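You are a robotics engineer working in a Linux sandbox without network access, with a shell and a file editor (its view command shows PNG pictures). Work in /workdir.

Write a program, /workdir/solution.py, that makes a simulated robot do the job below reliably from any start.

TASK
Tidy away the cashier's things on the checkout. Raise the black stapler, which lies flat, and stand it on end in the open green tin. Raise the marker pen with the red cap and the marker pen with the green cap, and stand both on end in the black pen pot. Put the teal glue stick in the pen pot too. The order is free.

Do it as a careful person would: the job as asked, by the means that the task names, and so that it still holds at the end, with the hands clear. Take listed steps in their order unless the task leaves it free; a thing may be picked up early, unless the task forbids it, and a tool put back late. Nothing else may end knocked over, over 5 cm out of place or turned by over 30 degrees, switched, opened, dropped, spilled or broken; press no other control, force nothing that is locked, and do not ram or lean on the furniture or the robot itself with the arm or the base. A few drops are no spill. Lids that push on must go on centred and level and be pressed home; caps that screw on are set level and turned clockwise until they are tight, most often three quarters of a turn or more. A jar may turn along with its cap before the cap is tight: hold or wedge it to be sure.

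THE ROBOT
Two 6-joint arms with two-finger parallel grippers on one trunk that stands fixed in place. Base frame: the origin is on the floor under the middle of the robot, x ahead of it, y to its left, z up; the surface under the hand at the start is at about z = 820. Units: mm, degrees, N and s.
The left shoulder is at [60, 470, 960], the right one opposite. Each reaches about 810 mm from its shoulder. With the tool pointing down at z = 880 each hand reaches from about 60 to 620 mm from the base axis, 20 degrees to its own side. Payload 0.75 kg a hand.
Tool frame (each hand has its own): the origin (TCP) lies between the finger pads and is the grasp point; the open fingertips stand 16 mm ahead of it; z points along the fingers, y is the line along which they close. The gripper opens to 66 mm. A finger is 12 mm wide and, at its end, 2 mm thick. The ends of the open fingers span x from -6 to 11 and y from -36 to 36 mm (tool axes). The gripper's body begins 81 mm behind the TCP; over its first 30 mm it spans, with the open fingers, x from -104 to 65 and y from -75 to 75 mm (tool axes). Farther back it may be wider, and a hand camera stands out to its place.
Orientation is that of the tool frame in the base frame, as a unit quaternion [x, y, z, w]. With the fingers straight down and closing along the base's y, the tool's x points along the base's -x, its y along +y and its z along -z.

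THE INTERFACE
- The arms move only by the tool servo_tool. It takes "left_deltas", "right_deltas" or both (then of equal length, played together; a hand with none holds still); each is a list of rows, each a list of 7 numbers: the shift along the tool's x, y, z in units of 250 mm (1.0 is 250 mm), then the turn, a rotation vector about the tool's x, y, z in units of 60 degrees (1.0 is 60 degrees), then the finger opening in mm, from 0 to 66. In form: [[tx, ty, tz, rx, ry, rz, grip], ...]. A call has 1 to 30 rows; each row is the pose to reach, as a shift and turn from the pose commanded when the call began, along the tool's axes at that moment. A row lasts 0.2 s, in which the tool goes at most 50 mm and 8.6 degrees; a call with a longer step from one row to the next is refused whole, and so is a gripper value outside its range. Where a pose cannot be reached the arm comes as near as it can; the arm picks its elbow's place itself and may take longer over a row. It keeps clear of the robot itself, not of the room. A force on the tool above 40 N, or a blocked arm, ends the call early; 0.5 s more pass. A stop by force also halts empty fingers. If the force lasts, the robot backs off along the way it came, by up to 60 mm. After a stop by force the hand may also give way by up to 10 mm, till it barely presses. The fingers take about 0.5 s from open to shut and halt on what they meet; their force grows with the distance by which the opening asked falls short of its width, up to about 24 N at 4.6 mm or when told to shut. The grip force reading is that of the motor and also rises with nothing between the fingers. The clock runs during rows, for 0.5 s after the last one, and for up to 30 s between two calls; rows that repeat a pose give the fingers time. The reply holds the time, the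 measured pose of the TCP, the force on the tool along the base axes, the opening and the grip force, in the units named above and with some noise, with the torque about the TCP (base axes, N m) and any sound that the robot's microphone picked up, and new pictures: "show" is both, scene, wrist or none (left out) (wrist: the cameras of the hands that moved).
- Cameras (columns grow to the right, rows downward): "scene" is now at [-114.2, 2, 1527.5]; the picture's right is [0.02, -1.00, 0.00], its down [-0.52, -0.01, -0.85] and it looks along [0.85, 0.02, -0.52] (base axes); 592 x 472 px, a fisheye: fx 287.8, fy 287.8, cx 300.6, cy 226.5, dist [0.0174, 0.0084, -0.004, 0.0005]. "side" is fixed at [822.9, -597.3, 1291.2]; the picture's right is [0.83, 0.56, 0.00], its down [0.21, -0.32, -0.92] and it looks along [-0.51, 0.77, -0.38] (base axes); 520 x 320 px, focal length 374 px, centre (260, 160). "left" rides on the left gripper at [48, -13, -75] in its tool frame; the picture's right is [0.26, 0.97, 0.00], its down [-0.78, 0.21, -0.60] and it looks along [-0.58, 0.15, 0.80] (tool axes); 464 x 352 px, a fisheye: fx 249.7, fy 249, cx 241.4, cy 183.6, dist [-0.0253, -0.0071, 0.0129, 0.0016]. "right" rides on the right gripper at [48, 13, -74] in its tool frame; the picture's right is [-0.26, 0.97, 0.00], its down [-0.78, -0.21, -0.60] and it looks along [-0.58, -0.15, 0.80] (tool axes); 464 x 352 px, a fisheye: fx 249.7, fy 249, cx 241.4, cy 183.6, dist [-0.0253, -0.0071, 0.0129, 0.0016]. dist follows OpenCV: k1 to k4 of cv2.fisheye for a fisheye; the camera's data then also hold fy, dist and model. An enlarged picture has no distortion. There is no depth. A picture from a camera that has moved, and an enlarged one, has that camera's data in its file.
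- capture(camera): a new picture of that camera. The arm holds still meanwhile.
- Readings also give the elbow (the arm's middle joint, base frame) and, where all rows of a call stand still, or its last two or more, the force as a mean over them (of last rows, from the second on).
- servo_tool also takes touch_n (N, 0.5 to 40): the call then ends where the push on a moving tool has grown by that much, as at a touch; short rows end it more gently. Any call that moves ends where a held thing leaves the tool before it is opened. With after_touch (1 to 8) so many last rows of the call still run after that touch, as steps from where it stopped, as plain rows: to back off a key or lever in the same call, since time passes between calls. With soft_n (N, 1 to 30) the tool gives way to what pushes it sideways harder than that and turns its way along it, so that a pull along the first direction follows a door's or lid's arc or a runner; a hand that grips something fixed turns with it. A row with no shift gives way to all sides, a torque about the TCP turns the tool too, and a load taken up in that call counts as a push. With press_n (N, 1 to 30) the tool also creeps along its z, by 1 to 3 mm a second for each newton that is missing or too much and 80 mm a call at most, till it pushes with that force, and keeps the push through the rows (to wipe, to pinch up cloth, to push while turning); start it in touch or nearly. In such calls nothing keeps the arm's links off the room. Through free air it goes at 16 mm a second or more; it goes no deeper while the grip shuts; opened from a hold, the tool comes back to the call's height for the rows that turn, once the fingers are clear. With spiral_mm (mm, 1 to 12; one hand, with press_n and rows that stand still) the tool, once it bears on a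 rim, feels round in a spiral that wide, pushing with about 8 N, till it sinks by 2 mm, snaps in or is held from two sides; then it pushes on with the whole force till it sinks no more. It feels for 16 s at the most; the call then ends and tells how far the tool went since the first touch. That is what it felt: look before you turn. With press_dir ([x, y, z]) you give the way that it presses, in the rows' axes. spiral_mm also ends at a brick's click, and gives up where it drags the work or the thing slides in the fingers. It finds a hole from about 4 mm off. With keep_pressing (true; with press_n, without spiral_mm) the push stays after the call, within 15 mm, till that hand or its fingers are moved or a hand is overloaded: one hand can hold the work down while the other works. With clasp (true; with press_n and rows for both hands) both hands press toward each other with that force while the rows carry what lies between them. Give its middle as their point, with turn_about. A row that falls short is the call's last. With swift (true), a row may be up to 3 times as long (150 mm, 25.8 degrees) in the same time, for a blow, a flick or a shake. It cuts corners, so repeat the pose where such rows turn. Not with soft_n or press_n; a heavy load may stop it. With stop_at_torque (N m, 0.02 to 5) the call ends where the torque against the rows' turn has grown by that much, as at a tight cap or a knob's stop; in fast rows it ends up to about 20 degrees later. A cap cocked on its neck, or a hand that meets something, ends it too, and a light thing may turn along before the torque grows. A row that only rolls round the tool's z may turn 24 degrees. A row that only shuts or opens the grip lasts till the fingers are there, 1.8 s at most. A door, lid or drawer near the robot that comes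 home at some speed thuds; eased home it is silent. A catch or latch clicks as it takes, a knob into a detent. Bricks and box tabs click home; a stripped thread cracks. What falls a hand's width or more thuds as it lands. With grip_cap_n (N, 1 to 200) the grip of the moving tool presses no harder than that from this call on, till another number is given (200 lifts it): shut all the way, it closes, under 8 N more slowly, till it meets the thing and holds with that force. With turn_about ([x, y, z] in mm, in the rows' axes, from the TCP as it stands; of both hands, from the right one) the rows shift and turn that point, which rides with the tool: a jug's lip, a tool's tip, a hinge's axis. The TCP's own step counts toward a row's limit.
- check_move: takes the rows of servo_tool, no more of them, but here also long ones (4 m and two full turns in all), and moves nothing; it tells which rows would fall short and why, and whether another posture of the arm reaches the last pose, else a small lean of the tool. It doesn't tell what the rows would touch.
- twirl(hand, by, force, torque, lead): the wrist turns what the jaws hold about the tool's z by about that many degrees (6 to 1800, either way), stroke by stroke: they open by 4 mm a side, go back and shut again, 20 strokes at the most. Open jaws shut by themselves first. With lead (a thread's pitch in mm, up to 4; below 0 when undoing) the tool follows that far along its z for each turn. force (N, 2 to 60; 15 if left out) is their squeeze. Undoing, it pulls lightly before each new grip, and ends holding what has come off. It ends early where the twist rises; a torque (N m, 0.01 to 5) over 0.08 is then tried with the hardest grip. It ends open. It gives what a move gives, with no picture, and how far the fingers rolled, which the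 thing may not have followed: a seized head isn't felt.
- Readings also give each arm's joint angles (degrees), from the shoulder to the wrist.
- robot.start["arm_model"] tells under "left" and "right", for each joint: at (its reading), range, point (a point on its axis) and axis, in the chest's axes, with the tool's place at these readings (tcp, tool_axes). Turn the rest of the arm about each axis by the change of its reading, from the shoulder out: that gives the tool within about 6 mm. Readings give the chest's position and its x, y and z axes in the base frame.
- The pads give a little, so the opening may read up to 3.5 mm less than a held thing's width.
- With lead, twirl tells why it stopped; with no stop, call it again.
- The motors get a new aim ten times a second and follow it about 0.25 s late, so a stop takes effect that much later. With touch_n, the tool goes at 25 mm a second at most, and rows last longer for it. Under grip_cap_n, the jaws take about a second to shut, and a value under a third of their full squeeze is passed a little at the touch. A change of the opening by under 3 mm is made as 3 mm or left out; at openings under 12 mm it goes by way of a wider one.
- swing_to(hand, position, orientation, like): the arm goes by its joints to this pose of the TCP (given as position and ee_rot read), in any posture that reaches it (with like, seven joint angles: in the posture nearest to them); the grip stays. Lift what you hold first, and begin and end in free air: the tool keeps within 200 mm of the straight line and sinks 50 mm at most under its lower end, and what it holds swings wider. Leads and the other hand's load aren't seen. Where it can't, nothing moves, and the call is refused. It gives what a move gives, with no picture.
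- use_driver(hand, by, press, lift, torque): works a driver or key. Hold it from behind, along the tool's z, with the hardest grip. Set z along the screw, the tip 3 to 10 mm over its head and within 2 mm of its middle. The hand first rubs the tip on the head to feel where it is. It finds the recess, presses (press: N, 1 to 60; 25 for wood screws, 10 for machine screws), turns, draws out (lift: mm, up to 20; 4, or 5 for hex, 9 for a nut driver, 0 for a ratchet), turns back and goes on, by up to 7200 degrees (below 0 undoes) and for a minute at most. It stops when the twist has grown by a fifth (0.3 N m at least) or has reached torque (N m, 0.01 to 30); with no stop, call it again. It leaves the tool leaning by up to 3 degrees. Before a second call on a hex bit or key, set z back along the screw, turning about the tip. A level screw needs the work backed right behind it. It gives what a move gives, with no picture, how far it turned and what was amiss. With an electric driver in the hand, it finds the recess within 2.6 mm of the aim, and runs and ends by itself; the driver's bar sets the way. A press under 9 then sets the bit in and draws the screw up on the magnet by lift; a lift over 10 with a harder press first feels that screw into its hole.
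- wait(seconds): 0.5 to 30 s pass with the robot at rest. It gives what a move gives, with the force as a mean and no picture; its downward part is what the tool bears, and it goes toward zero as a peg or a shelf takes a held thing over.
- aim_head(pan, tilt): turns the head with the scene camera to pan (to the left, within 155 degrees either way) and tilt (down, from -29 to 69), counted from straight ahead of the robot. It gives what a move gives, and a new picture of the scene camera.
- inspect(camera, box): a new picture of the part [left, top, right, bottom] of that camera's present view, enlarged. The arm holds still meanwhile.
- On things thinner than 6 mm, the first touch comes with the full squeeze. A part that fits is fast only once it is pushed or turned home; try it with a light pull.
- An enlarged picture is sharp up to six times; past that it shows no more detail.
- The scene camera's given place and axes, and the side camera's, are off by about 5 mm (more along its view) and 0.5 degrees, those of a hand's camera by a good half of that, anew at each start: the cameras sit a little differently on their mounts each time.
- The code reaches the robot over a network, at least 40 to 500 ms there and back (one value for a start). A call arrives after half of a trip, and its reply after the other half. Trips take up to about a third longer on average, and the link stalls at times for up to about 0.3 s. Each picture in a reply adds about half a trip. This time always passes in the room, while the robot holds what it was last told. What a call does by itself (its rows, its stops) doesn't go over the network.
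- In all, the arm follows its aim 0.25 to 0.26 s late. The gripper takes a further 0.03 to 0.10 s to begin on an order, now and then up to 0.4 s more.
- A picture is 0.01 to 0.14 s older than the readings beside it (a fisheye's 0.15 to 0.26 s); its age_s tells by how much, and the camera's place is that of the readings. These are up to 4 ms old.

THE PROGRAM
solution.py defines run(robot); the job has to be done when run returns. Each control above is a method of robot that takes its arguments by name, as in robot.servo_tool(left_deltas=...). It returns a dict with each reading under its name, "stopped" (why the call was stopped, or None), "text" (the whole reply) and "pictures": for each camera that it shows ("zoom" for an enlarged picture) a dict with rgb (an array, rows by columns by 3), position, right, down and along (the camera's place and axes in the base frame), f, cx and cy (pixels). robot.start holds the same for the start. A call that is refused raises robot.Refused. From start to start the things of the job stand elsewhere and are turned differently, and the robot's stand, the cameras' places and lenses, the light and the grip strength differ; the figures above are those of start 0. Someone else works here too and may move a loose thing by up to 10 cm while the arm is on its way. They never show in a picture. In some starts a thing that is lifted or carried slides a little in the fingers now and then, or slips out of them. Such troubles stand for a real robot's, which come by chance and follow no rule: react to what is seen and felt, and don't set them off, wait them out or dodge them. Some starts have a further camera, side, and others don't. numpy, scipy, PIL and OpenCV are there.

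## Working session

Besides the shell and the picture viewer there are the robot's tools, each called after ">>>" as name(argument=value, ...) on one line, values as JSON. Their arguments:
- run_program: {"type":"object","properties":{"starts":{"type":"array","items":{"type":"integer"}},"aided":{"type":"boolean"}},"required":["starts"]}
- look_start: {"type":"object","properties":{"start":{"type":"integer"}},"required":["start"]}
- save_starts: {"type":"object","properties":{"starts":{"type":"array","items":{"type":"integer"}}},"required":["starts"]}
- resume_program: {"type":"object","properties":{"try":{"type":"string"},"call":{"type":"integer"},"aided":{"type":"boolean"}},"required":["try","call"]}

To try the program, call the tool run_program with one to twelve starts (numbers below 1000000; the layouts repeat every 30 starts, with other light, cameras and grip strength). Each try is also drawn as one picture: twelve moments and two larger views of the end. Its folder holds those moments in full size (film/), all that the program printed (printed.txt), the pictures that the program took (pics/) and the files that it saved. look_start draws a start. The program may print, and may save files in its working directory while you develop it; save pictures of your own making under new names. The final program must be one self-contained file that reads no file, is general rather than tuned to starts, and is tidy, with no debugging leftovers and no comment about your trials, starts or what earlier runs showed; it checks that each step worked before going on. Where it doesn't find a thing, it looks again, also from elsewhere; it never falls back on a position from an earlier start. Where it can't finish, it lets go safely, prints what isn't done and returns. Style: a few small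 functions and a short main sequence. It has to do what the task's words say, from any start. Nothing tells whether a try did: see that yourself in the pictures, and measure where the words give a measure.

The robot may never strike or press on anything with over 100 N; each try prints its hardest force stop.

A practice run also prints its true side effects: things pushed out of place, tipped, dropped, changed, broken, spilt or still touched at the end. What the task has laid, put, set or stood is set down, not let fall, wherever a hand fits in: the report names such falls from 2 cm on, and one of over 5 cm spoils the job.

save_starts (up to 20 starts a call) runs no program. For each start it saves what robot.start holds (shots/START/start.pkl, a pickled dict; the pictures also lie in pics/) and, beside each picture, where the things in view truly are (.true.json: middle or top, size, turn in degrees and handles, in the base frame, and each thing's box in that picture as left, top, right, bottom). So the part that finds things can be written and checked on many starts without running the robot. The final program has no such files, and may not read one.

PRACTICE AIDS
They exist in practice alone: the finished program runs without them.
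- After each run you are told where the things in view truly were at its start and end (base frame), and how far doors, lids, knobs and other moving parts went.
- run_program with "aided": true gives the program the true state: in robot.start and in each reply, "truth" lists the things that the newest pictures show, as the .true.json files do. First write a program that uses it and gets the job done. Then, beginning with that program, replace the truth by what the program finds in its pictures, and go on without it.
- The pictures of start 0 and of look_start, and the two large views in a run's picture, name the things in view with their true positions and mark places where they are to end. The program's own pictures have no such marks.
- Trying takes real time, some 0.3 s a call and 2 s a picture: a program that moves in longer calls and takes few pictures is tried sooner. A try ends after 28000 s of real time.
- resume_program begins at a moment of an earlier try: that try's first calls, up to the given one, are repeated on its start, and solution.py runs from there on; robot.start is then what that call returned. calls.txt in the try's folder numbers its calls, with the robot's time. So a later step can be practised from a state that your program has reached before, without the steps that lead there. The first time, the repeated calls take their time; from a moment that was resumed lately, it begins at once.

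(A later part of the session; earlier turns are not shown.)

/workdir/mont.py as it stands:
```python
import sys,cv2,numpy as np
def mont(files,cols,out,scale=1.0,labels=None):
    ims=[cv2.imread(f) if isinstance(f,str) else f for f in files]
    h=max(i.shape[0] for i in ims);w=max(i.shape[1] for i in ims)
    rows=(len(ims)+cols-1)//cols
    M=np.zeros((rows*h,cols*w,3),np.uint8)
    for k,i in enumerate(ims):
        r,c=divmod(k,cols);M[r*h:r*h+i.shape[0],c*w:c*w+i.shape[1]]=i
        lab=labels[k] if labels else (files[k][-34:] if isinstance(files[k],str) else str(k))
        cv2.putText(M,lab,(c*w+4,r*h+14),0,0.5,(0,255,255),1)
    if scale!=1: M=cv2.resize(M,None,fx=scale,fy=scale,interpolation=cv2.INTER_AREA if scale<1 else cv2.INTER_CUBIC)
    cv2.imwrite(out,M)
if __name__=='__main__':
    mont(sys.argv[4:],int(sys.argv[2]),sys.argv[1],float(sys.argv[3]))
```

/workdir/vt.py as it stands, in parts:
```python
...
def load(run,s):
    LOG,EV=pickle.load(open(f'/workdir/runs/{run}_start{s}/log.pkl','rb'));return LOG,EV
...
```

```bash
cd /workdir; cat src/70_job.py; cat build.sh devwrap.py
```

```text
# ---------------------------------------------------------------- looking round

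COUNTER_MIDDLE = np.array([450, 0, TABLE + 30])
COUNTER_SPOTS = grid(range(200, 800, 7), range(-760, 761, 7))
COUNTER_TILES = grid((330, 520, 700), range(-500, 501, 200), [TABLE])


class Cell:
    """The robot and what it knows of the counter."""

    def __init__(self, robot):
        self.robot, self.things, self.clutter = robot, describe_things(), None
        self.arms = [Arm(robot, "left"), Arm(robot, "right")]
        for arm in self.arms:
            persist(arm.swing, arm.rest)
        self.head = camera_pose(robot.aim_head(pan=0, tilt=45)["pictures"]["scene"])

    def other(self, arm):
        return self.arms[arm is self.arms[0]]

    def look(self, target, size):
        view = zoom(self.robot, "scene", self.head, target, size)
        return view.ignore([part for arm in self.arms for part in arm.blocks()], 4)

    def room(self, without=None):
        return Room(*self.clutter, [t for t in self.things if t is not without and t.pose is not None])


def persist(step, *arguments):
    """Try a step up to three times; tell whether it worked."""
    for _ in range(3):
        try:
            step(*arguments)
            return True
        except Setback as setback:
            print(setback)
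    return False


def searches(cell, thing, wide):
    """Ever wider searches for the thing: where it was, where it seems to be, in its container, everywhere."""
    def at(spot):
        return find_near(thing, cell.look(spot, 360), spot)

    def at_home():
        view = cell.look(thing.home.pose[:3, 3] + 30 * Z, 360)
        return best_of([find_inside(thing, view), find_near(thing, view, thing.home.pose[:3, 3])])

    has_home = thing.home and thing.home.pose is not None
    if thing.pose is not None:
        yield at_home() if thing.stowed and has_home else at(thing.pose[:3, 3])
    for rest in thing.rests:
        yield best_of(at(pose[:3, 3]) for pose in likely_poses(thing.shape, rest.pose, wide, COUNTER_SPOTS, 2))
    if has_home:
        yield at_home()


def survey(cell):
    """Find all things of the job, and map what else stands on the counter."""
    wide = zoom(cell.robot, "scene", cell.head, COUNTER_MIDDLE, 1250)
    for thing in cell.things:
        if thing.stowed:
            next(searches(cell, thing, wide))
            continue
        seen = next((s for s in searches(cell, thing, wide) if s.support > (0.55 if thing.home else 0.3)), Sighting(0, None, None))
        thing.pose, thing.rest = seen.pose, seen.rest
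        thing.stowed = seen.pose is not None and seen.rest is None
    cell.clutter = clutter(wide, cell.things)


# ---------------------------------------------------------------- handling

def displacement(before, after):
    """The shift and, for a thing that lies, the turn on the counter between two of its poses."""
    swivel = 0 if stands(before) else np.degrees(np.angle(complex(*after[:2, 0]) / complex(*before[:2, 0])))
    return shift(after[:3, 3]) @ turn(Z, swivel) @ shift(-before[:3, 3])


def spot(arm, thing, guess, spread):
    """The thing's pose as the hand's camera sees it."""
    view = arm.look(guess[:3, 3], 330)
    pose = fit(thing.shape, [view], guess, spread)
    if support(thing.shape, view, pose) < CONVINCING:
        raise Setback("it is not where it was")
    return pose


def approach(room, thing, plan):
    """Close in on the thing with two looks on the way; how its place drifts between them tells where it will be."""
    arm = plan.arm
    arm.opening = opening_for(thing)
    arm.follow(route(arm, room, plan.grasp @ viewpoint(plan.grip)), 45)
    far, start = spot(arm, thing, thing.pose, [12, 12, 6, 2, 2, 3]), arm.pose
    arm.settle(displacement(thing.pose, far) @ plan.grasp @ viewpoint(plan.grip, 0.45), within=5)
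    near = spot(arm, thing, far, [3, 3, 2, 1, 1, 1])
    drift, way = (near - far)[:3, 3], unit((arm.pose - start)[:3, 3])
    return shift(0.7 * (drift - way * (drift @ way))) @ displacement(thing.pose, near) @ plan.grasp


def pick(room, thing, plan):
    """Grip the thing and raise it. Fingers that stay too wide have caught the stapler's base, and go higher."""
    arm, grasp = plan.arm, approach(room, thing, plan)
    arm.settle(shift(14 * Z) @ grasp @ viewpoint(plan.grip, 0.1), within=5)
    arm.lower(grasp)
    for _ in range(3):
        arm.set_jaws(0)
        excess = arm.width - thing.rest.width
        if abs(excess) < 5:
            thing.grip = plan.grip
            return arm.slide(shift(40 * Z) @ arm.pose)
        arm.set_jaws(opening_for(thing))
        if excess < 0:
            break
        arm.settle(shift(6 * Z) @ arm.pose)
    raise Setback("the fingers missed it")


def carry(arm, room, thing, tool):
    arm.follow(route(arm, room, tool, moved(inverse(thing.grip.pose), thing.points)), 35)


def set_down(arm, room, thing, pose):
    """Put the thing on the counter at this pose."""
    tool = grasps(thing, thing.grip, pose)[0]
    carry(arm, room, thing, shift(50 * Z) @ tool)
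    arm.lower(shift(-8 * Z) @ tool)
    arm.set_jaws(opening_for(thing))
    thing.pose = pose
    arm.slide(arm.pose @ viewpoint(thing.grip, 0.6))


def put_back(arm, room, thing):
    """Set the thing down wherever that is easiest."""
    poses = np.r_[rolled(thing), free_poses(thing, room).reshape(-1, 4, 4)]
    tools, costs = pick_costs(arm, room, thing, thing.grip, poses)
    set_down(arm, room, thing, poses[np.argmin(costs + abs(arm.solve(tools) - arm.joints).max(-1) / 30)])


def measure_grip(cell, arm, thing):
    """Find the grip as the head and the free hand see it, with the container as their common mark."""
    home = thing.home
    target = (home.pose[:3, 3] + arm.pose[:3, 3]) / 2
    front, side = cell.look(target, 380), cell.other(arm).look(target, 420)
    seen = find_near(home, front, home.pose[:3, 3])
    if seen.support < 0.3:
        raise Setback(f"the {home.name} is out of sight")
    home.pose = seen.pose
    side.move(home.pose @ inverse(fit(home.shape, [side], home.pose, [5, 5, 5, 2.5, 2.5, 2.5], side.eye)))
    side.ignore(arm.blocks(), 4)
    pose = fit(thing.shape, [front, side], arm.pose @ inverse(thing.grip.pose), [8, 8, 8, 6, 6, 6], arm.pose[:3, 3])
    if min(support(thing.shape, view, pose) for view in (front, side)) < 0.3:
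        raise Setback(f"the {thing.name} is not to be made out in the hand")
    thing.grip = thing.grip._replace(pose=inverse(pose) @ arm.pose)


def line_up(cell, arm, thing):
    """Measure and correct until the thing hangs just over the rim; return the tool's poses there and inside."""
    goal = None
    for _ in range(6):
        measure_grip(cell, arm, thing)
        if goal is None:
            room = cell.room(without=thing)
            goals, tools, costs = stow_costs(cell, arm, room, thing, thing.grip)
            if np.isinf(costs).all():
                raise Setback(f"the {thing.name} cannot go in as it is held")
            goal = goals[np.argmin(costs + abs(arm.solve(tools) - arm.joints).max(-1) / 12)]
        hover, entry, inside = stowed_poses(thing, thing.grip.end, *goal) @ thing.grip.pose
        load = moved(inverse(thing.grip.pose), thing.points)
        off = moved(entry, load) - moved(arm.pose, load)
        aside = np.linalg.norm(off[:, :2], axis=1).max()
        if aside < 5.5 and abs(off[:, 2]).max() < 12:
            return entry, inside
        if aside > 25:
            carry(arm, room, thing, hover)
            goal = None
        arm.settle(hover if aside > 12 else entry)
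    raise Setback(f"the {thing.name} does not line up")


def insert(cell, arm, thing):
    entry, inside = line_up(cell, arm, thing)
    arm.settle(entry)
    if not arm.settle(shift(-28 * Z) @ entry, within=4, speed=8):
        arm.lower(inside)
    if arm.pose[2, 3] > inside[2, 3] + 14:
        arm.slide(shift(25 * Z) @ entry)
        raise Setback(f"the {thing.name} stops short of the floor")


def stow(cell, room, thing, plan):
    """Carry the thing over its container, lower it to the floor and let go."""
    arm, helper = plan.arm, cell.other(plan.arm)
    carry(arm, room, thing, stowed_poses(thing, thing.grip.end, *plan.goal)[0] @ thing.grip.pose)
    helper.swing(helper.lookout(thing.home.pose[:3, 3]))
    insert(cell, arm, thing)
    arm.set_jaws(arm.width + 10)
    thing.pose, thing.stowed = arm.pose @ inverse(thing.grip.pose), True
    arm.slide(shift(70 * Z) @ arm.pose)


def park(arm, room):
    if arm.opening == 0:
        arm.set_jaws(OPEN)
    if np.linalg.norm((arm.pose - arm.rest)[:3, 3]) > 40:
        arm.follow(route(arm, room, arm.rest), 45)
        arm.swing(arm.rest)


def tidy(cell, thing):
    """One attempt at getting the thing into its container, or to a spot from which it can go there."""
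    if thing.pose is None or thing.home.pose is None:
        raise Setback("it or its container is not to be seen")
    room = cell.room(without=thing)
    plan = make_plan(cell, room, thing)[1]
    if plan is None:
        raise Setback("neither hand finds a way")
    try:
        pick(room, thing, plan)
        if plan.relay:
            set_down(plan.arm, room, thing, plan.goal)
        else:
            stow(cell, room, thing, plan)
    finally:
        if plan.arm.holds():
            persist(put_back, plan.arm, room, thing)
        for arm in plan.arm, cell.other(plan.arm):
            persist(park, arm, cell.room())


def run(robot):
    cell = Cell(robot)
    jobs = [thing for thing in cell.things if thing.home]
    for _ in range(8):
        survey(cell)
        waiting = [thing for thing in jobs if not thing.stowed and thing.setbacks < 2]
        if not waiting:
            break
        thing = min(waiting, key=lambda t: t.setbacks // 2)
        try:
            tidy(cell, thing)
        except Setback as setback:
            print(f"{thing.name}: {setback}")
            thing.setbacks += 1
    for thing in jobs:
        if not thing.stowed:
            print(f"Not done: the {thing.name} is not in the {thing.home.name}.")
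#!/bin/bash
# usage: build.sh [extra files]  -> core.py (final program) and solution.py (core + extras)
cd /workdir; cat src/*.py > core.py; cat core.py "$@" > solution.py


# ================================================================ DEV WRAPPER (not part of the final program)
import pickle, traceback, time as _time
np.set_printoptions(precision=1, suppress=True, linewidth=200)
LOG, EV, NOW = [], [], {'clock': 0.0, 'truth': None}
_out = open('dev.txt', 'w')
def note(*a):
    print('%6.1f c%d' % (NOW['clock'], len(LOG)), *a, file=_out, flush=True)
class Spy:
    def __init__(s, r): s.r = r; s.start = dict(r.start); s.Refused = r.Refused; NOW['truth'] = s.start.pop('truth', None)
    def __getattr__(s, name):
        def call(**kw):
            r = dict(getattr(s.r, name)(**kw)); truth = r.pop('truth', None)
            NOW['clock'] = r.get('clock', NOW['clock'])
            if truth: NOW['truth'] = truth
            LOG.append(dict(name=name, kw=kw, r={k: v for k, v in r.items() if k != 'pictures'}, truth=truth,
                            pics={c: {**p, 'rgb': cv2.imencode('.jpg', p['rgb'], [cv2.IMWRITE_JPEG_QUALITY, 94, cv2.IMWRITE_JPEG_SAMPLING_FACTOR, cv2.IMWRITE_JPEG_SAMPLING_FACTOR_444])[1]} for c, p in (r.get('pictures') or {}).items()}))
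            for p in (r.get('pictures') or {}).values(): p['call'] = len(LOG)
            if r.get('stopped'): note('STOP', r['stopped'])
            if 'ound' in r.get('text', '') and 'thud' in r.get('text', ''): note('SOUND', r['text'][-200:])
            return r
        return call
_vinit = View.__init__
def _vi(s, p): _vinit(s, p); s.call = p.get('call')
View.__init__ = _vi
def _vd(v): return dict(call=v.call, eye=v.eye, axes=v.axes, lens=v.lens, nan=np.packbits(np.isnan(v.maps[..., 1])))
def _name(shape):
    return next(t.name for t in NOW['cell'].things if t.shape is shape)
def _truth(name):
    T = NOW['truth'] or []
    key = {'green tin': ('coffee tin', 'grounds tin'), 'pen pot': ('pen pot',), 'red marker': ('marker pen',), 'green marker': ('marker pen',)}.get(name, (name,))
    return [t for t in T if t['name'] in key]
def _cmp(name, pose):
    c = [t for t in _truth(name) if 'centre' in t]
    if not c: return ''
    t = min(c, key=lambda t: np.linalg.norm(pose[:3, 3] - t['centre']))
    return 'err %s tilt %s yaw %s' % (pose[:3, 3] - t['centre'], t.get('tilt'), t.get('yaw'))
_fit, _depth = fit, [0]
def fit(shape, views, guess, spread, pivot=None):
    pose = _fit(shape, views, guess, spread, pivot)
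    if not _depth[0]:
        n = _name(shape); su = [support(shape, v, pose) for v in views]
        EV.append(dict(kind='fit', name=n, views=[_vd(v) for v in views], guess=guess, spread=spread, pivot=pivot, pose=pose, sup=su, truth=_truth(n), arms=[(a.pose, a.width) for a in NOW['cell'].arms]))
        note('  fit#%d' % (len(EV) - 1), n, 'd', (pose - guess)[:3, 3], 'rot', rotvec(pose @ inverse(guess)), 'sup', np.round(su, 2).tolist(), _cmp(n, pose))
    return pose
_find_near = find_near
def find_near(thing, view, centre):
    _depth[0] += 1; s = _find_near(thing, view, centre); _depth[0] -= 1
    EV.append(dict(kind='find', name=thing.name, views=[_vd(view)], centre=centre, pose=s.pose, sup=[s.support], truth=_truth(thing.name), arms=[(a.pose, a.width) for a in NOW['cell'].arms]))
    note('  find#%d' % (len(EV) - 1), thing.name, s.pose[:3, 3], 'd', s.pose[:3, 3] - centre, 'x', s.pose[:3, 0] * 10, 'sup %.2f' % s.support, _cmp(thing.name, s.pose))
    return s
_find_inside = find_inside
def find_inside(thing, view):
    _depth[0] += 1; s = _find_inside(thing, view); _depth[0] -= 1
    EV.append(dict(kind='inside', name=thing.name, views=[_vd(view)], home=thing.home.pose, last=thing.pose, pose=s.pose, sup=[s.support], truth=_truth(thing.name)))
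    note('  inside#%d' % (len(EV) - 1), thing.name, 'x', s.pose[:3, 0] * 10, 'sup %.2f' % s.support, _cmp(thing.name, s.pose))
    return s
_sinit = Setback.__init__
def _si(s, *a): _sinit(s, *a); note('SETBACK', *a)
Setback.__init__ = _si
_make_plan = make_plan
def make_plan(cell, room, thing):
    t0 = _time.time(); cost, p = _make_plan(cell, room, thing)
    EV.append(dict(kind='plan', name=thing.name, things=[(t.pose, t.stowed, [r is t.rest for r in t.rests]) for t in cell.things], clutter=[np.float16(a) for a in cell.clutter], head=cell.head))
    if p: note('PLAN#%d' % (len(EV) - 1), thing.name, p.arm.name, 'cost %.1f e%+d s%d t%d %s' % (cost, p.grip.end, abs(p.grip.pose[0, 3]), round(np.degrees(np.arcsin(-p.grip.pose[0, 2] * p.grip.end))), 'A' if p.grip.pose[0, 0] * p.grip.end > 0 else 'B'), 'RELAY %s' % p.goal[:3, 3] if p.relay else p.goal, '%.1fs' % (_time.time() - t0))
    return cost, p
_settle = Arm.settle
def _st(s, goal, *a, **k):
    n = len(LOG); b = _settle(s, goal, *a, **k)
    note('  settle', s.name[0], 'n', len(LOG) - n, 'goal', goal[:3, 3], 'err', (s.pose - goal)[:3, 3], 'rot %.1f' % np.linalg.norm(rotvec(inverse(goal) @ s.pose)), 'e2 %.2f' % (s.solve(s.aim) - s.joints - lags(s.joints)[1])[1], 'BEAR' if b else '', 'F', LOG[-1]['r'].get(s.name + '_wrist_force'), 'w', s.width)
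    return b
Arm.settle = _st
_grip = Arm.set_jaws
def _gr(s, o):
    _grip(s, o); note('  grip', s.name[0], '%.0f' % o, 'w', s.width, 'f', LOG[-1]['r'].get(s.name + '_grasp_force'))
Arm.set_jaws = _gr
_cinit = Cell.__init__
def _ci(s, r): NOW['cell'] = s; _cinit(s, r)
Cell.__init__ = _ci
_run = run
def run(robot):
    try: _run(Spy(robot))
    except BaseException:
        note(traceback.format_exc()); raise
    finally: note('END'); pickle.dump((LOG, EV), open('log.pkl', 'wb'))
```

```bash
cd /workdir; cat vt.py ov.py show.sh tr.py st.py t6.py; ls runs | tail -30; ls runs/016_start11
```

```text
import pickle,numpy as np,cv2,json,glob,time
from mont import mont
import core as C
from core import *
np.set_printoptions(precision=1,suppress=True,linewidth=170)
def draw(view,shape,pose,img=None,count=120):
    img=view.rgb[:,:,::-1].copy() if img is None else img
    b=outline(shape,moved(inverse(pose),view.eye[None])[0],count)
    s=view.steps(b,pose,[2]);u,v=view.pixels(b[0],pose)
    for x,y,k in zip(u,v,s):
        if abs(x)<5000 and abs(y)<5000: cv2.circle(img,(int(x*16),int(y*16)),20,(255,128,0) if np.isnan(k) else (0,255,255) if k>0.4 else (255,0,255),-1,cv2.LINE_AA,4)
    return img
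def crop(view,img,X,size=360):
    u,v=view.pixels(np.array([X]));u=int(np.clip(u[0]-size/2,0,img.shape[1]-size));v=int(np.clip(v[0]-size/2,0,img.shape[0]-size))
    return img[v:v+size,u:u+size]
def layout(s):
    th={}
    for f in glob.glob(f'/workdir/shots/{s%30}/pics/*.true.json'):
        for t in json.load(open(f))['things']: th[(t['name'],tuple(t.get('centre',t.get('top'))))]=t
    return list(th.values())
def truthposes(things):
    out={};up=turn(Y,-90)
    ms=sorted([t for t in things if t['name']=='marker pen'],key=lambda t:t['centre'][1])
    for n,t in zip(('red marker','green marker'),(ms[0],ms[-1])): out[n]=shift(t['centre'])@turn(Z,t['yaw'])
    for t in things:
        c=np.array(t.get('centre',t.get('top')),float)
        if t['name']=='stapler': out['stapler']=shift([c[0],c[1],850])@turn(Z,t['yaw'])
        if t['name']=='glue stick': out['glue stick']=shift([c[0],c[1],868.5])@up
        if t['name'] in('pen pot','pot of pens'): out['pen pot']=shift([c[0],c[1],869])@up
        if t['name'] in('coffee tin','grounds tin'): out['tin']=shift([c[0],c[1],875])@up
    return out
SH={'red marker':marker(RED),'green marker':marker(GREEN),'stapler':STAPLER,'glue stick':GLUE,'pen pot':POT,'tin':TIN}
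SV=(2,4,5,7,12,14,16,18,22,23,26,28)

def load(run,s):
    LOG,EV=pickle.load(open(f'/workdir/runs/{run}_start{s}/log.pkl','rb'));return LOG,EV
def pic(LOG,call):
    p=list(LOG[call-1]['pics'].values())[0];return {**p,'rgb':cv2.imdecode(p['rgb'],1)}
def evview(LOG,d,raw=False):
    v=View(pic(LOG,d['call']))
    if not raw:
        v.eye,v.axes=d['eye'],d['axes'];v.maps[np.unpackbits(d['nan'])[:v.maps[...,0].size].reshape(v.maps.shape[:2])>0]=np.nan
    return v
# usage: ov.py cols size run:start:ev[,ev..] ...
from vt import *
import sys
SHN={t.name:t.shape for t in describe_things()}
def tile(v,name,pose,size,mm=260):
    im=draw(v,SHN[name],pose);n=int(min(im.shape[0],mm*v.lens[0,0]/np.linalg.norm(pose[:3,3]-v.eye)/max(.5,(unit(pose[:3,3]-v.eye)@v.axes[2])**2)))
    return cv2.resize(crop(v,im,pose[:3,3],n),(size,size),interpolation=cv2.INTER_AREA)
if __name__=='__main__':
    ims=[];lab=[]
    for a in sys.argv[3:]:
        run,s,evs=a.split(':');LOG,EV=load(run,s)
        for k in map(int,evs.split(',')):
            e=EV[k]
            for d,su in zip(e['views'],e['sup']):
                ims.append(tile(evview(LOG,d),e['name'],e['pose'],int(sys.argv[2])));lab.append('%s #%d %.2f'%(s,k,su))
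    mont(ims,int(sys.argv[1]),'view/a.png',1,lab)
#!/bin/bash
# usage: show.sh run start  -> compact dev log
grep -v "find#" runs/$1_start$2/dev.txt | grep -v "fit#[0-9]* \(green tin\|pen pot\)" | sed 's/  */ /g; s/\[ /[/g' | cut -c1-${3:-150}
# truth trace: tr.py run start from to name...
from vt import *
import sys
LOG,EV=load(sys.argv[1],sys.argv[2])
for i in range(int(sys.argv[3]),int(sys.argv[4])+1):
    e=LOG[i-1]
    if e['name']=='inspect': continue
    h=e['kw'].get('hand') or ('left' if 'left_deltas' in e['kw'] else 'right');r=e['r']
    print(i,r['clock'],h[0],len(e['kw'].get(h+'_deltas',[])),np.round(r[h+'_position']).astype(int),'w',r[h+'_gripper_width'],'F',np.round(r[h+'_wrist_force']).astype(int),[l for l in r['text'].split('\n') if 'sound' in l])
from vt import *
import sys
def near(truth,pose):
    c=[t for t in truth if 'centre' in t]
    return min(c,key=lambda t:np.linalg.norm(pose[:3,3]-t['centre'])) if c else None
def stereo(EV): return [k for k,e in enumerate(EV) if e['kind']=='fit' and len(e['views'])==2]
def starts(run): return sorted(int(p.split('start')[-1]) for p in glob.glob(f'/workdir/runs/{run}_start*'))
if __name__=='__main__':
  for s in starts(sys.argv[1]):
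    LOG,EV=load(sys.argv[1],s);row=[];last=None
    for k in stereo(EV):
        e=EV[k];n=e['name'][:3]
        row.append(('\n   '+n if n!=last else '')+' #%d[%d%d|%d%d]'%(k,*[max(0,10*x) for x in(EV[k-2]['sup'][0],EV[k-1]['sup'][0],*e['sup'])]));last=n
    print(s,''.join(row).replace('\n   ',' ; '))
from vt import *
import sys
class FakeCell:
    def other(s,a): return s.arms[a is s.arms[0]]
class R: pass
def setup(s):
    rob=R();rob.start=pickle.load(open(f'shots/{s}/start.pkl','rb'))
    c=FakeCell();c.arms=[Arm(rob,'left'),Arm(rob,'right')];c.head=shift([-123,0,1506]);c.things=describe_things()
    L=layout(s);T=truthposes(L)
    extra={12:(605,5)}
    if 'tin' not in T and s in extra: T['tin']=shift([*extra[s],875])@turn(Y,-90)
    for t in c.things: t.pose=T.get(t.name.replace('green tin','tin'))
    HS=pickle.load(open('/workdir/H.pkl','rb'))
    if s in HS: H,ins=HS[s]
    else:
        H=np.zeros(ROOM_SIZE[:2],np.float32);ins=np.maximum(CELLS[:,0].reshape(ROOM_SIZE[:2])-230,0)
        for t in L:
            if 'centre' in t and 'size' in t and t['name'] not in('stapler','marker pen','glue stick','pen pot','coffee tin'):
                k=(np.array(t['centre'][:2])-ROOM_CORNER[:2])/4
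                cv2.fillConvexPoly(H,cv2.boxPoints(((k[1],k[0]),(t['size'][1]/4,t['size'][0]/4),-t['yaw'])).astype(np.int32),t['size'][2]+40)
    return c,H,ins
def tiltof(g): return int(round(np.degrees(np.arcsin(-g.pose[0,2]*g.end))))
if __name__=='__main__':
  for s in map(int,sys.argv[1:]):
    c,H,ins=setup(s);row=[];t0=time.time()
    if any(t.pose is None for t in c.things): print(s,'missing',[t.name for t in c.things if t.pose is None]);continue
    for th in c.things[2:]:
        room=Room(H,ins,[t for t in c.things if t is not th])
        for k in range(2):
            cost,p=make_plan(c,room,th)
            if p is None: row.append(th.name[:3]+' NONE');break
            a=p.arm;g=p.grip
            txt='%s %s %4.1f e%+d s%d t%d %s'%(th.name[:3],a.name[0],cost,g.end,abs(g.pose[0,3]),tiltof(g),'A' if g.pose[0,0]*g.end>0 else 'B')
            txt+='' if p.relay else ' d%d'%p.goal[2]
            try:
                a.joints=a.solve(a.rest);a.width=50;route(a,room,p.grasp@viewpoint(g))
                a.joints=a.solve(shift(40*Z)@p.grasp);a.width=th.rest.width
                goal=(shift(50*Z)@p.goal if p.relay else stowed_poses(th,g.end,*p.goal)[0])@g.pose
                path=route(a,room,goal,moved(inverse(g.pose),th.points));P=a.forward(path)
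                txt+=' x%d z%d'%(P[:,0,3].min(),P[:,2,3].max())
            except Setback as e: txt+=' NOROUTE'
            row.append(txt+(' RELAY' if p.relay else ''))
            if p.relay: th.pose=p.goal
            else: th.pose=stowed_poses(th,g.end,*p.goal)[2];th.stowed=True;break
    print('%2d'%s,' | '.join(row),'%.0fs'%(time.time()-t0),flush=True)
012_start14
012_start16
012_start18
012_start2
012_start22
012_start23
012_start26
012_start28
012_start4
012_start5
012_start7
013_start0
013_start3
013_start4
013_start5
014_start0
014_start3
015_start0
015_start3
015_start4
016_start0
016_start1
016_start10
016_start11
016_start12
016_start19
016_start2
016_start22
016_start6
016_start9
calls.txt
dev.txt
film
film.png
log.pkl
pics
printed.txt
solution.py
```

View /workdir/start0/pics/000_scene.png

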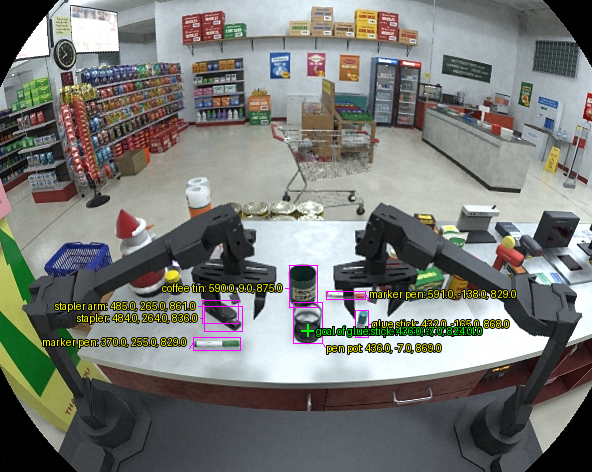

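```bash
cd /workdir; ./show.sh 016 11 170 | head -60
```

```text
 6.1 c16 PLAN#12 stapler left cost 1.4 e+1 s20 t14 A [0. 276. -1.] 0.7s
 31.5 c18 fit#13 stapler d [-16.6 1.9 9.5] rot [1.7 -0.8 -3.8] sup [0.89] err [0.3 2. 23.5] tilt 0 yaw 153.0
 34.3 c19 settle l n 1 goal [408.5 189.7 914.8] err [-0.3 -1.1 -0.7] rot 0.1 e2 -0.21 F [2.7, -1.5, 5.9] w 60.1
 34.3 c20 fit#14 stapler d [0.4 -1.6 -2.2] rot [-0.3 0.1 -0.1] sup [0.86] err [0.7 0.4 21.3] tilt 0 yaw 153.0
 36.5 c21 settle l n 1 goal [415.3 183.6 886.9] err [-1.6 -0.3 -2.6] rot 0.4 e2 -0.29 F [-1.0, 1.6, 3.7] w 60.1
 37.7 c22 settle l n 1 goal [417. 182.6 875.5] err [0.5 -0.6 -2.2] rot 0.3 e2 -0.39 F [-1.6, 0.1, 4.9] w 60.1
 39.0 c23 settle l n 1 goal [417. 182.6 870.5] err [0.9 -0.6 1.4] rot 0.3 e2 -0.30 F [2.1, -2.9, 6.2] w 60.1
 40.5 c24 settle l n 1 goal [417. 182.6 867.5] err [-0.1 0.6 -2.5] rot 0.4 e2 -0.11 F [2.7, -0.7, 5.3] w 60.1
 41.5 c25 settle l n 1 goal [417. 182.6 864.5] err [0.3 1.4 -0.4] rot 0.3 e2 -0.02 F [-3.9, 4.6, 3.1] w 60.1
 42.6 c26 settle l n 1 goal [417. 182.6 861.5] err [0.5 0.3 1.1] rot 0.2 e2 0.10 F [1.0, 0.1, 5.1] w 60.1
 44.4 c27 grip l 0 w 32.9 f 31.0
 55.7 c33 fit#17 stapler d [14. -11.2 0.8] rot [-0.5 2.6 -0.9] sup [0.67, 0.73] err [13.8 12.8 -0.4] tilt 90 yaw 1.0
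 60.4 c35 settle l n 2 goal [480.5 23.2 1059.4] err [-1.4 0.2 0.9] rot 0.5 e2 -2.60 F [18.6, -11.4, -2.9] w 32.9
 60.4 c37 fit#20 stapler d [-1.6 -0.1 -0.2] rot [-0.3 -0.7 0.1] sup [0.68, 0.74] err [12.2 12.5 0.7] tilt 90 yaw -11.0
 69.1 c42 settle l n 5 goal [482. 23.1 1035.8] err [0.1 1.3 0.5] rot 0.4 e2 -2.76 F [4.7, -3.8, -8.1] w 32.9
 69.1 c44 fit#23 stapler d [2.3 0.1 -0. ] rot [-0.2 1.9 -0.3] sup [0.68, 0.72] err [14.1 12.6 0.4] tilt 89 yaw -28.0
 74.4 c47 settle l n 3 goal [479.1 23.2 1035.4] err [-0.5 0.2 -2. ] rot 0.5 e2 -2.92 F [1.7, -2.8, -10.9] w 32.9
 76.9 c48 settle l n 1 goal [479.1 23.2 1007.4] err [-1.7 0.5 -4.2] rot 0.8 e2 -0.02 F [3.7, -1.1, 3.7] w 32.9
 80.9 c51 settle l n 3 goal [479.3 21.7 966.4] err [-1.2 -0.1 -2.1] rot 0.4 e2 -2.96 F [17.7, -11.1, -9.8] w 32.9
 85.1 c54 settle l n 3 goal [479.3 21.7 961.4] err [1. -0.6 4.1] rot 0.6 e2 -2.62 F [10.2, -6.2, -10.4] w 32.9
 86.5 c55 settle l n 1 goal [479.3 21.7 958.4] err [0.3 -0.7 -3. ] rot 0.4 e2 -0.33 F [-8.4, 4.9, 1.7] w 32.9
 87.6 c56 settle l n 1 goal [479.3 21.7 955.4] err [-0.2 -0.4 -0.1] rot 0.4 e2 -0.44 F [3.5, -2.4, 3.0] w 32.9
 88.7 c57 settle l n 1 goal [479.3 21.7 952.4] err [-0.3 0.4 0.4] rot 0.2 e2 -0.33 F [2.5, -2.3, 3.0] w 32.9
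 90.3 c58 grip l 43 w 42.8 f 0.1
 107.4 c68 inside#26 stapler x [-2.5 -0.1 9.7] sup 0.26 err [138.2 11.2 90.1] tilt 0 yaw 108.0
 107.4 c71 PLAN#31 glue stick right cost 4.8 e+1 s36 t77 B [120. 120. -1.] 6.1s
 128.2 c74 fit#32 glue stick d [-9.8 7.4 -7.7] rot [-0.4 -0.6 2. ] sup [0.86] err [6.8 3.7 -7.2] tilt 0 yaw 0.0
 131.0 c75 settle r n 1 goal [479.8 -246.2 933. ] err [-0.3 -0.2 -0.6] rot 0.4 e2 0.15 F [-15.4, -7.7, -1.0] w 54.0
 131.0 c76 fit#33 glue stick d [0.1 -1.4 0.4] rot [0.3 0.4 -0.3] sup [0.85] err [6.9 2.3 -6.7] tilt 0 yaw 0.0
 133.1 c77 settle r n 1 goal [506.3 -246.5 919.3] err [-1.1 1.4 0.2] rot 0.4 e2 0.08 F [-17.4, -8.5, -2.1] w 54.0
 134.5 c78 settle r n 1 goal [513.8 -246. 911.3] err [1.6 0.9 0.5] rot 0.3 e2 -0.03 F [-9.8, -4.4, 1.7] w 54.0
 135.6 c79 settle r n 1 goal [513.8 -246. 906.3] err [1.6 -0.5 0.6] rot 0.4 e2 -0.04 F [3.1, 2.7, 6.1] w 54.0
 136.7 c80 settle r n 1 goal [513.8 -246. 903.3] err [-0.1 -0.2 -1. ] rot 0.5 e2 0.05 F [-0.2, 0.1, 5.4] w 54.0
 137.9 c81 settle r n 1 goal [513.8 -246. 900.3] err [-0.6 -0.3 -0.7] rot 0.4 e2 0.06 F [-1.3, -1.2, 4.7] w 54.0
 139.0 c82 settle r n 1 goal [513.8 -246. 897.3] err [1.3 -0.6 -1. ] rot 0.2 e2 -0.11 F [-4.5, -3.6, 2.6] w 54.0
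 140.7 c83 grip r 0 w 23.2 f 30.8
 151.8 c89 fit#36 glue stick d [16.7 -9.7 4.3] rot [-1.1 0.7 -0.1] sup [0.39, 0.8] err [12.2 -0.7 1.7] tilt 5 yaw 118.0
 155.4 c90 settle r n 1 goal [286.9 -106.5 1045.5] err [1.5 -0.6 -0.5] rot 0.3 e2 -2.28 F [12.8, 14.5, 5.4] w 23.2
 155.4 c92 fit#39 glue stick d [0.2 -1.3 -1.5] rot [1.3 0.3 -2.8] sup [0.31, 0.79] err [12.3 -1.9 1.2] tilt 5 yaw 118.0
 158.9 c93 settle r n 1 goal [286.5 -105.8 1008.9] err [0.5 -1.1 0.5] rot 0.2 e2 0.19 F [2.2, 2.2, 6.5] w 23.2
 158.9 c95 fit#42 glue stick d [-2.6 0.4 0.2] rot [-0.8 -1.9 0.3] sup [0.3, 0.64] err [9.9 -1.1 3.1] tilt 5 yaw 121.0
 161.7 c96 settle r n 1 goal [289.1 -106.2 1009.1] err [-0.5 -1. -1.7] rot 0.3 e2 0.32 F [-11.0, -12.3, -7.0] w 23.2
 163.5 c97 settle r n 1 goal [289.1 -106.2 981.1] err [0.6 0.6 0.1] rot 0.4 e2 -0.13 F [1.1, 3.6, 7.1] w 23.2
 165.6 c98 settle r n 1 goal [297.4 -101.5 916.1] err [-0.8 1.4 0.9] rot 0.2 e2 0.08 F [0.7, 2.6, 7.3] w 23.2
 166.7 c99 settle r n 1 goal [297.4 -101.5 911.1] err [1. -0.5 0.3] rot 0.2 e2 0.16 F [0.7, 3.4, 6.8] w 23.2
 167.8 c100 settle r n 1 goal [297.4 -101.5 908.1] err [0.1 0.2 -1.7] rot 0.1 e2 -0.01 F [2.5, 2.0, 6.3] w 23.2
 168.9 c101 settle r n 1 goal [297.4 -101.5 905.1] err [0.1 0.8 0.7] rot 0.3 e2 -0.04 F [2.8, 2.2, 8.2] w 23.2
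 170.0 c102 settle r n 1 goal [297.4 -101.5 902.1] err [0.4 1.2 3.6] rot 0.4 e2 0.23 BEAR F [3.2, 4.8, 14.7] w 23.2
 172.5 c103 grip r 33 w 33.2 f 0.0
 190.6 c114 inside#45 stapler x [-2.3 -0.2 9.7] sup 0.22 err [143.4 4.4 89.9] tilt 0 yaw 108.0
 190.6 c115 inside#47 glue stick x [-0.1 -0. 10. ] sup 0.85 err [14.7 -1.3 0.6] tilt 0 yaw 121.0
 190.6 c117 PLAN#51 red marker right cost 1.8 e-1 s47 t21 A [300. 300. -1.] 1.2s
 206.4 c119 fit#52 red marker d [-12.9 7.1 -5.4] rot [0.7 -0.9 2.2] sup [0.8] err [2.6 5.8 -5.3] tilt 0 yaw 22.0
 209.1 c120 settle r n 1 goal [447.1 -181.2 884.9] err [0. 0.7 -0.6] rot 0.6 e2 -0.26 F [-0.5, 1.5, 5.8] w 48.2
 209.1 c121 fit#53 red marker d [1. 0.1 0.1] rot [-0.2 -0.3 0.2] sup [0.77] err [3.6 5.9 -5.2] tilt 0 yaw 22.0
 211.1 c122 settle r n 1 goal [461.9 -181.4 861. ] err [-0.7 1.4 1. ] rot 0.3 e2 0.10 F [-12.5, -8.7, 3.0] w 48.2
 212.4 c123 settle r n 1 goal [465.6 -181.4 850. ] err [1.4 -1.3 0.3] rot 0.4 e2 0.07 F [-12.4, -8.8, 2.6] w 48.2
 213.8 c124 settle r n 1 goal [465.6 -181.4 845. ] err [1.4 0. 0.4] rot 0.3 e2 0.07 F [2.6, 2.7, 6.4] w 48.2
 214.9 c125 settle r n 1 goal [465.6 -181.4 842. ] err [0.2 0.4 0.3] rot 0.2 e2 0.09 F [2.1, 0.2, 6.3] w 48.2
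 216.0 c126 settle r n 1 goal [465.6 -181.4 839. ] err [0.2 0.8 3.3] rot 0.5 e2 0.33 F [1.1, -0.5, 13.2] w 47.7
```

View /workdir/runs/016_start11/film.png

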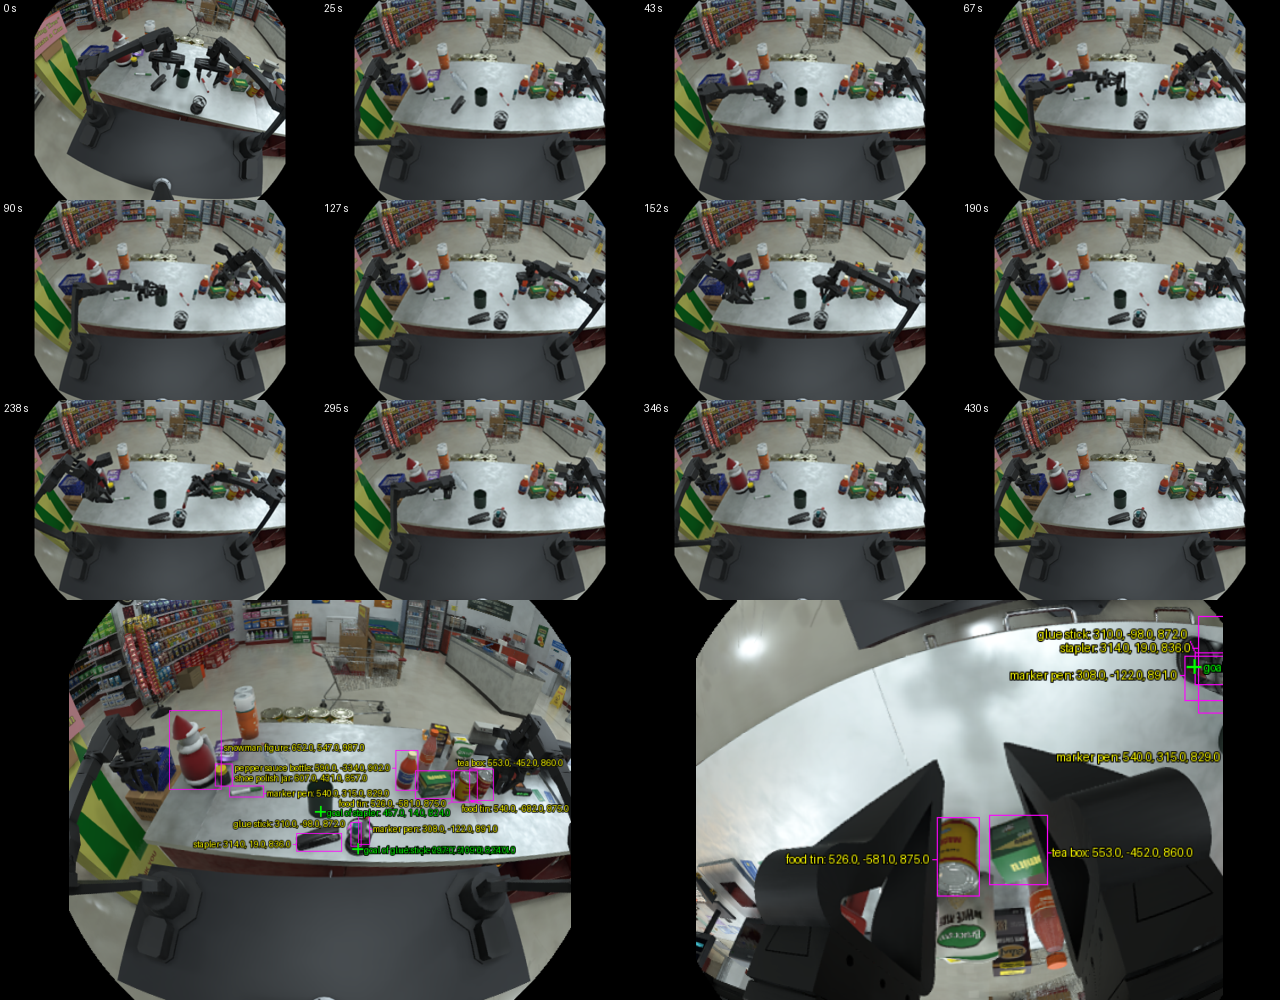

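```bash
cd /workdir; python3 tr.py 016 11 55 66; cat > /tmp/q.py <<'E'
from vt import *
LOG,EV=load('016',11)
for i in range(56,68):
    e=LOG[i-1];r=e['r']
    if e['name']!='inspect': print(i,e['name'],r.get('left_ee_rot'),r.get('left_grasp_force'),r.get('left_joint angles'))
    if e['truth']: print(i,[ (t['name'],t.get('centre'),t.get('tilt')) for t in e['truth'] if 'stapler' in t['name'] or 'coffee' in t['name']])
print(LOG[59]['r']['text'])
E
PYTHONPATH=. python3 /tmp/q.py
```

```text
55 86.5 l 3 [480  21 955] w 32.9 F [-8  5  2] []
56 87.6 l 1 [479  21 955] w 32.9 F [ 4 -2  3] []
57 88.7 l 1 [479  22 953] w 32.9 F [ 2 -2  3] []
58 90.3 l 3 [479  23 952] w 42.8 F [ 5 -4  2] []
59 92.8 l 8 [ 481   23 1013] w 42.8 F [  0   0 -11] []
60 98.1 l 18 [ 346  304 1147] w 44.1 F [12 -1  8] []
61 100.7 l 8 [ 262  469 1130] w 44.1 F [ 1 -2  5] []
62 101.8 l 0 [ 261  470 1128] w 44.1 F [5 0 8] []
63 106.3 r 17 [ 261 -470 1129] w 65.9 F [11  1  8] []
64 107.4 r 0 [ 260 -470 1129] w 65.9 F [-2  0 -1] []Traceback (most recent call last):
  File "/tmp/q.py", line 1, in <module>
    from vt import *
  File "/workdir/vt.py", line 1, in <module>
    import pickle,numpy as np,cv2,json,glob,time
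ModuleNotFoundError: No module named 'cv2'
```

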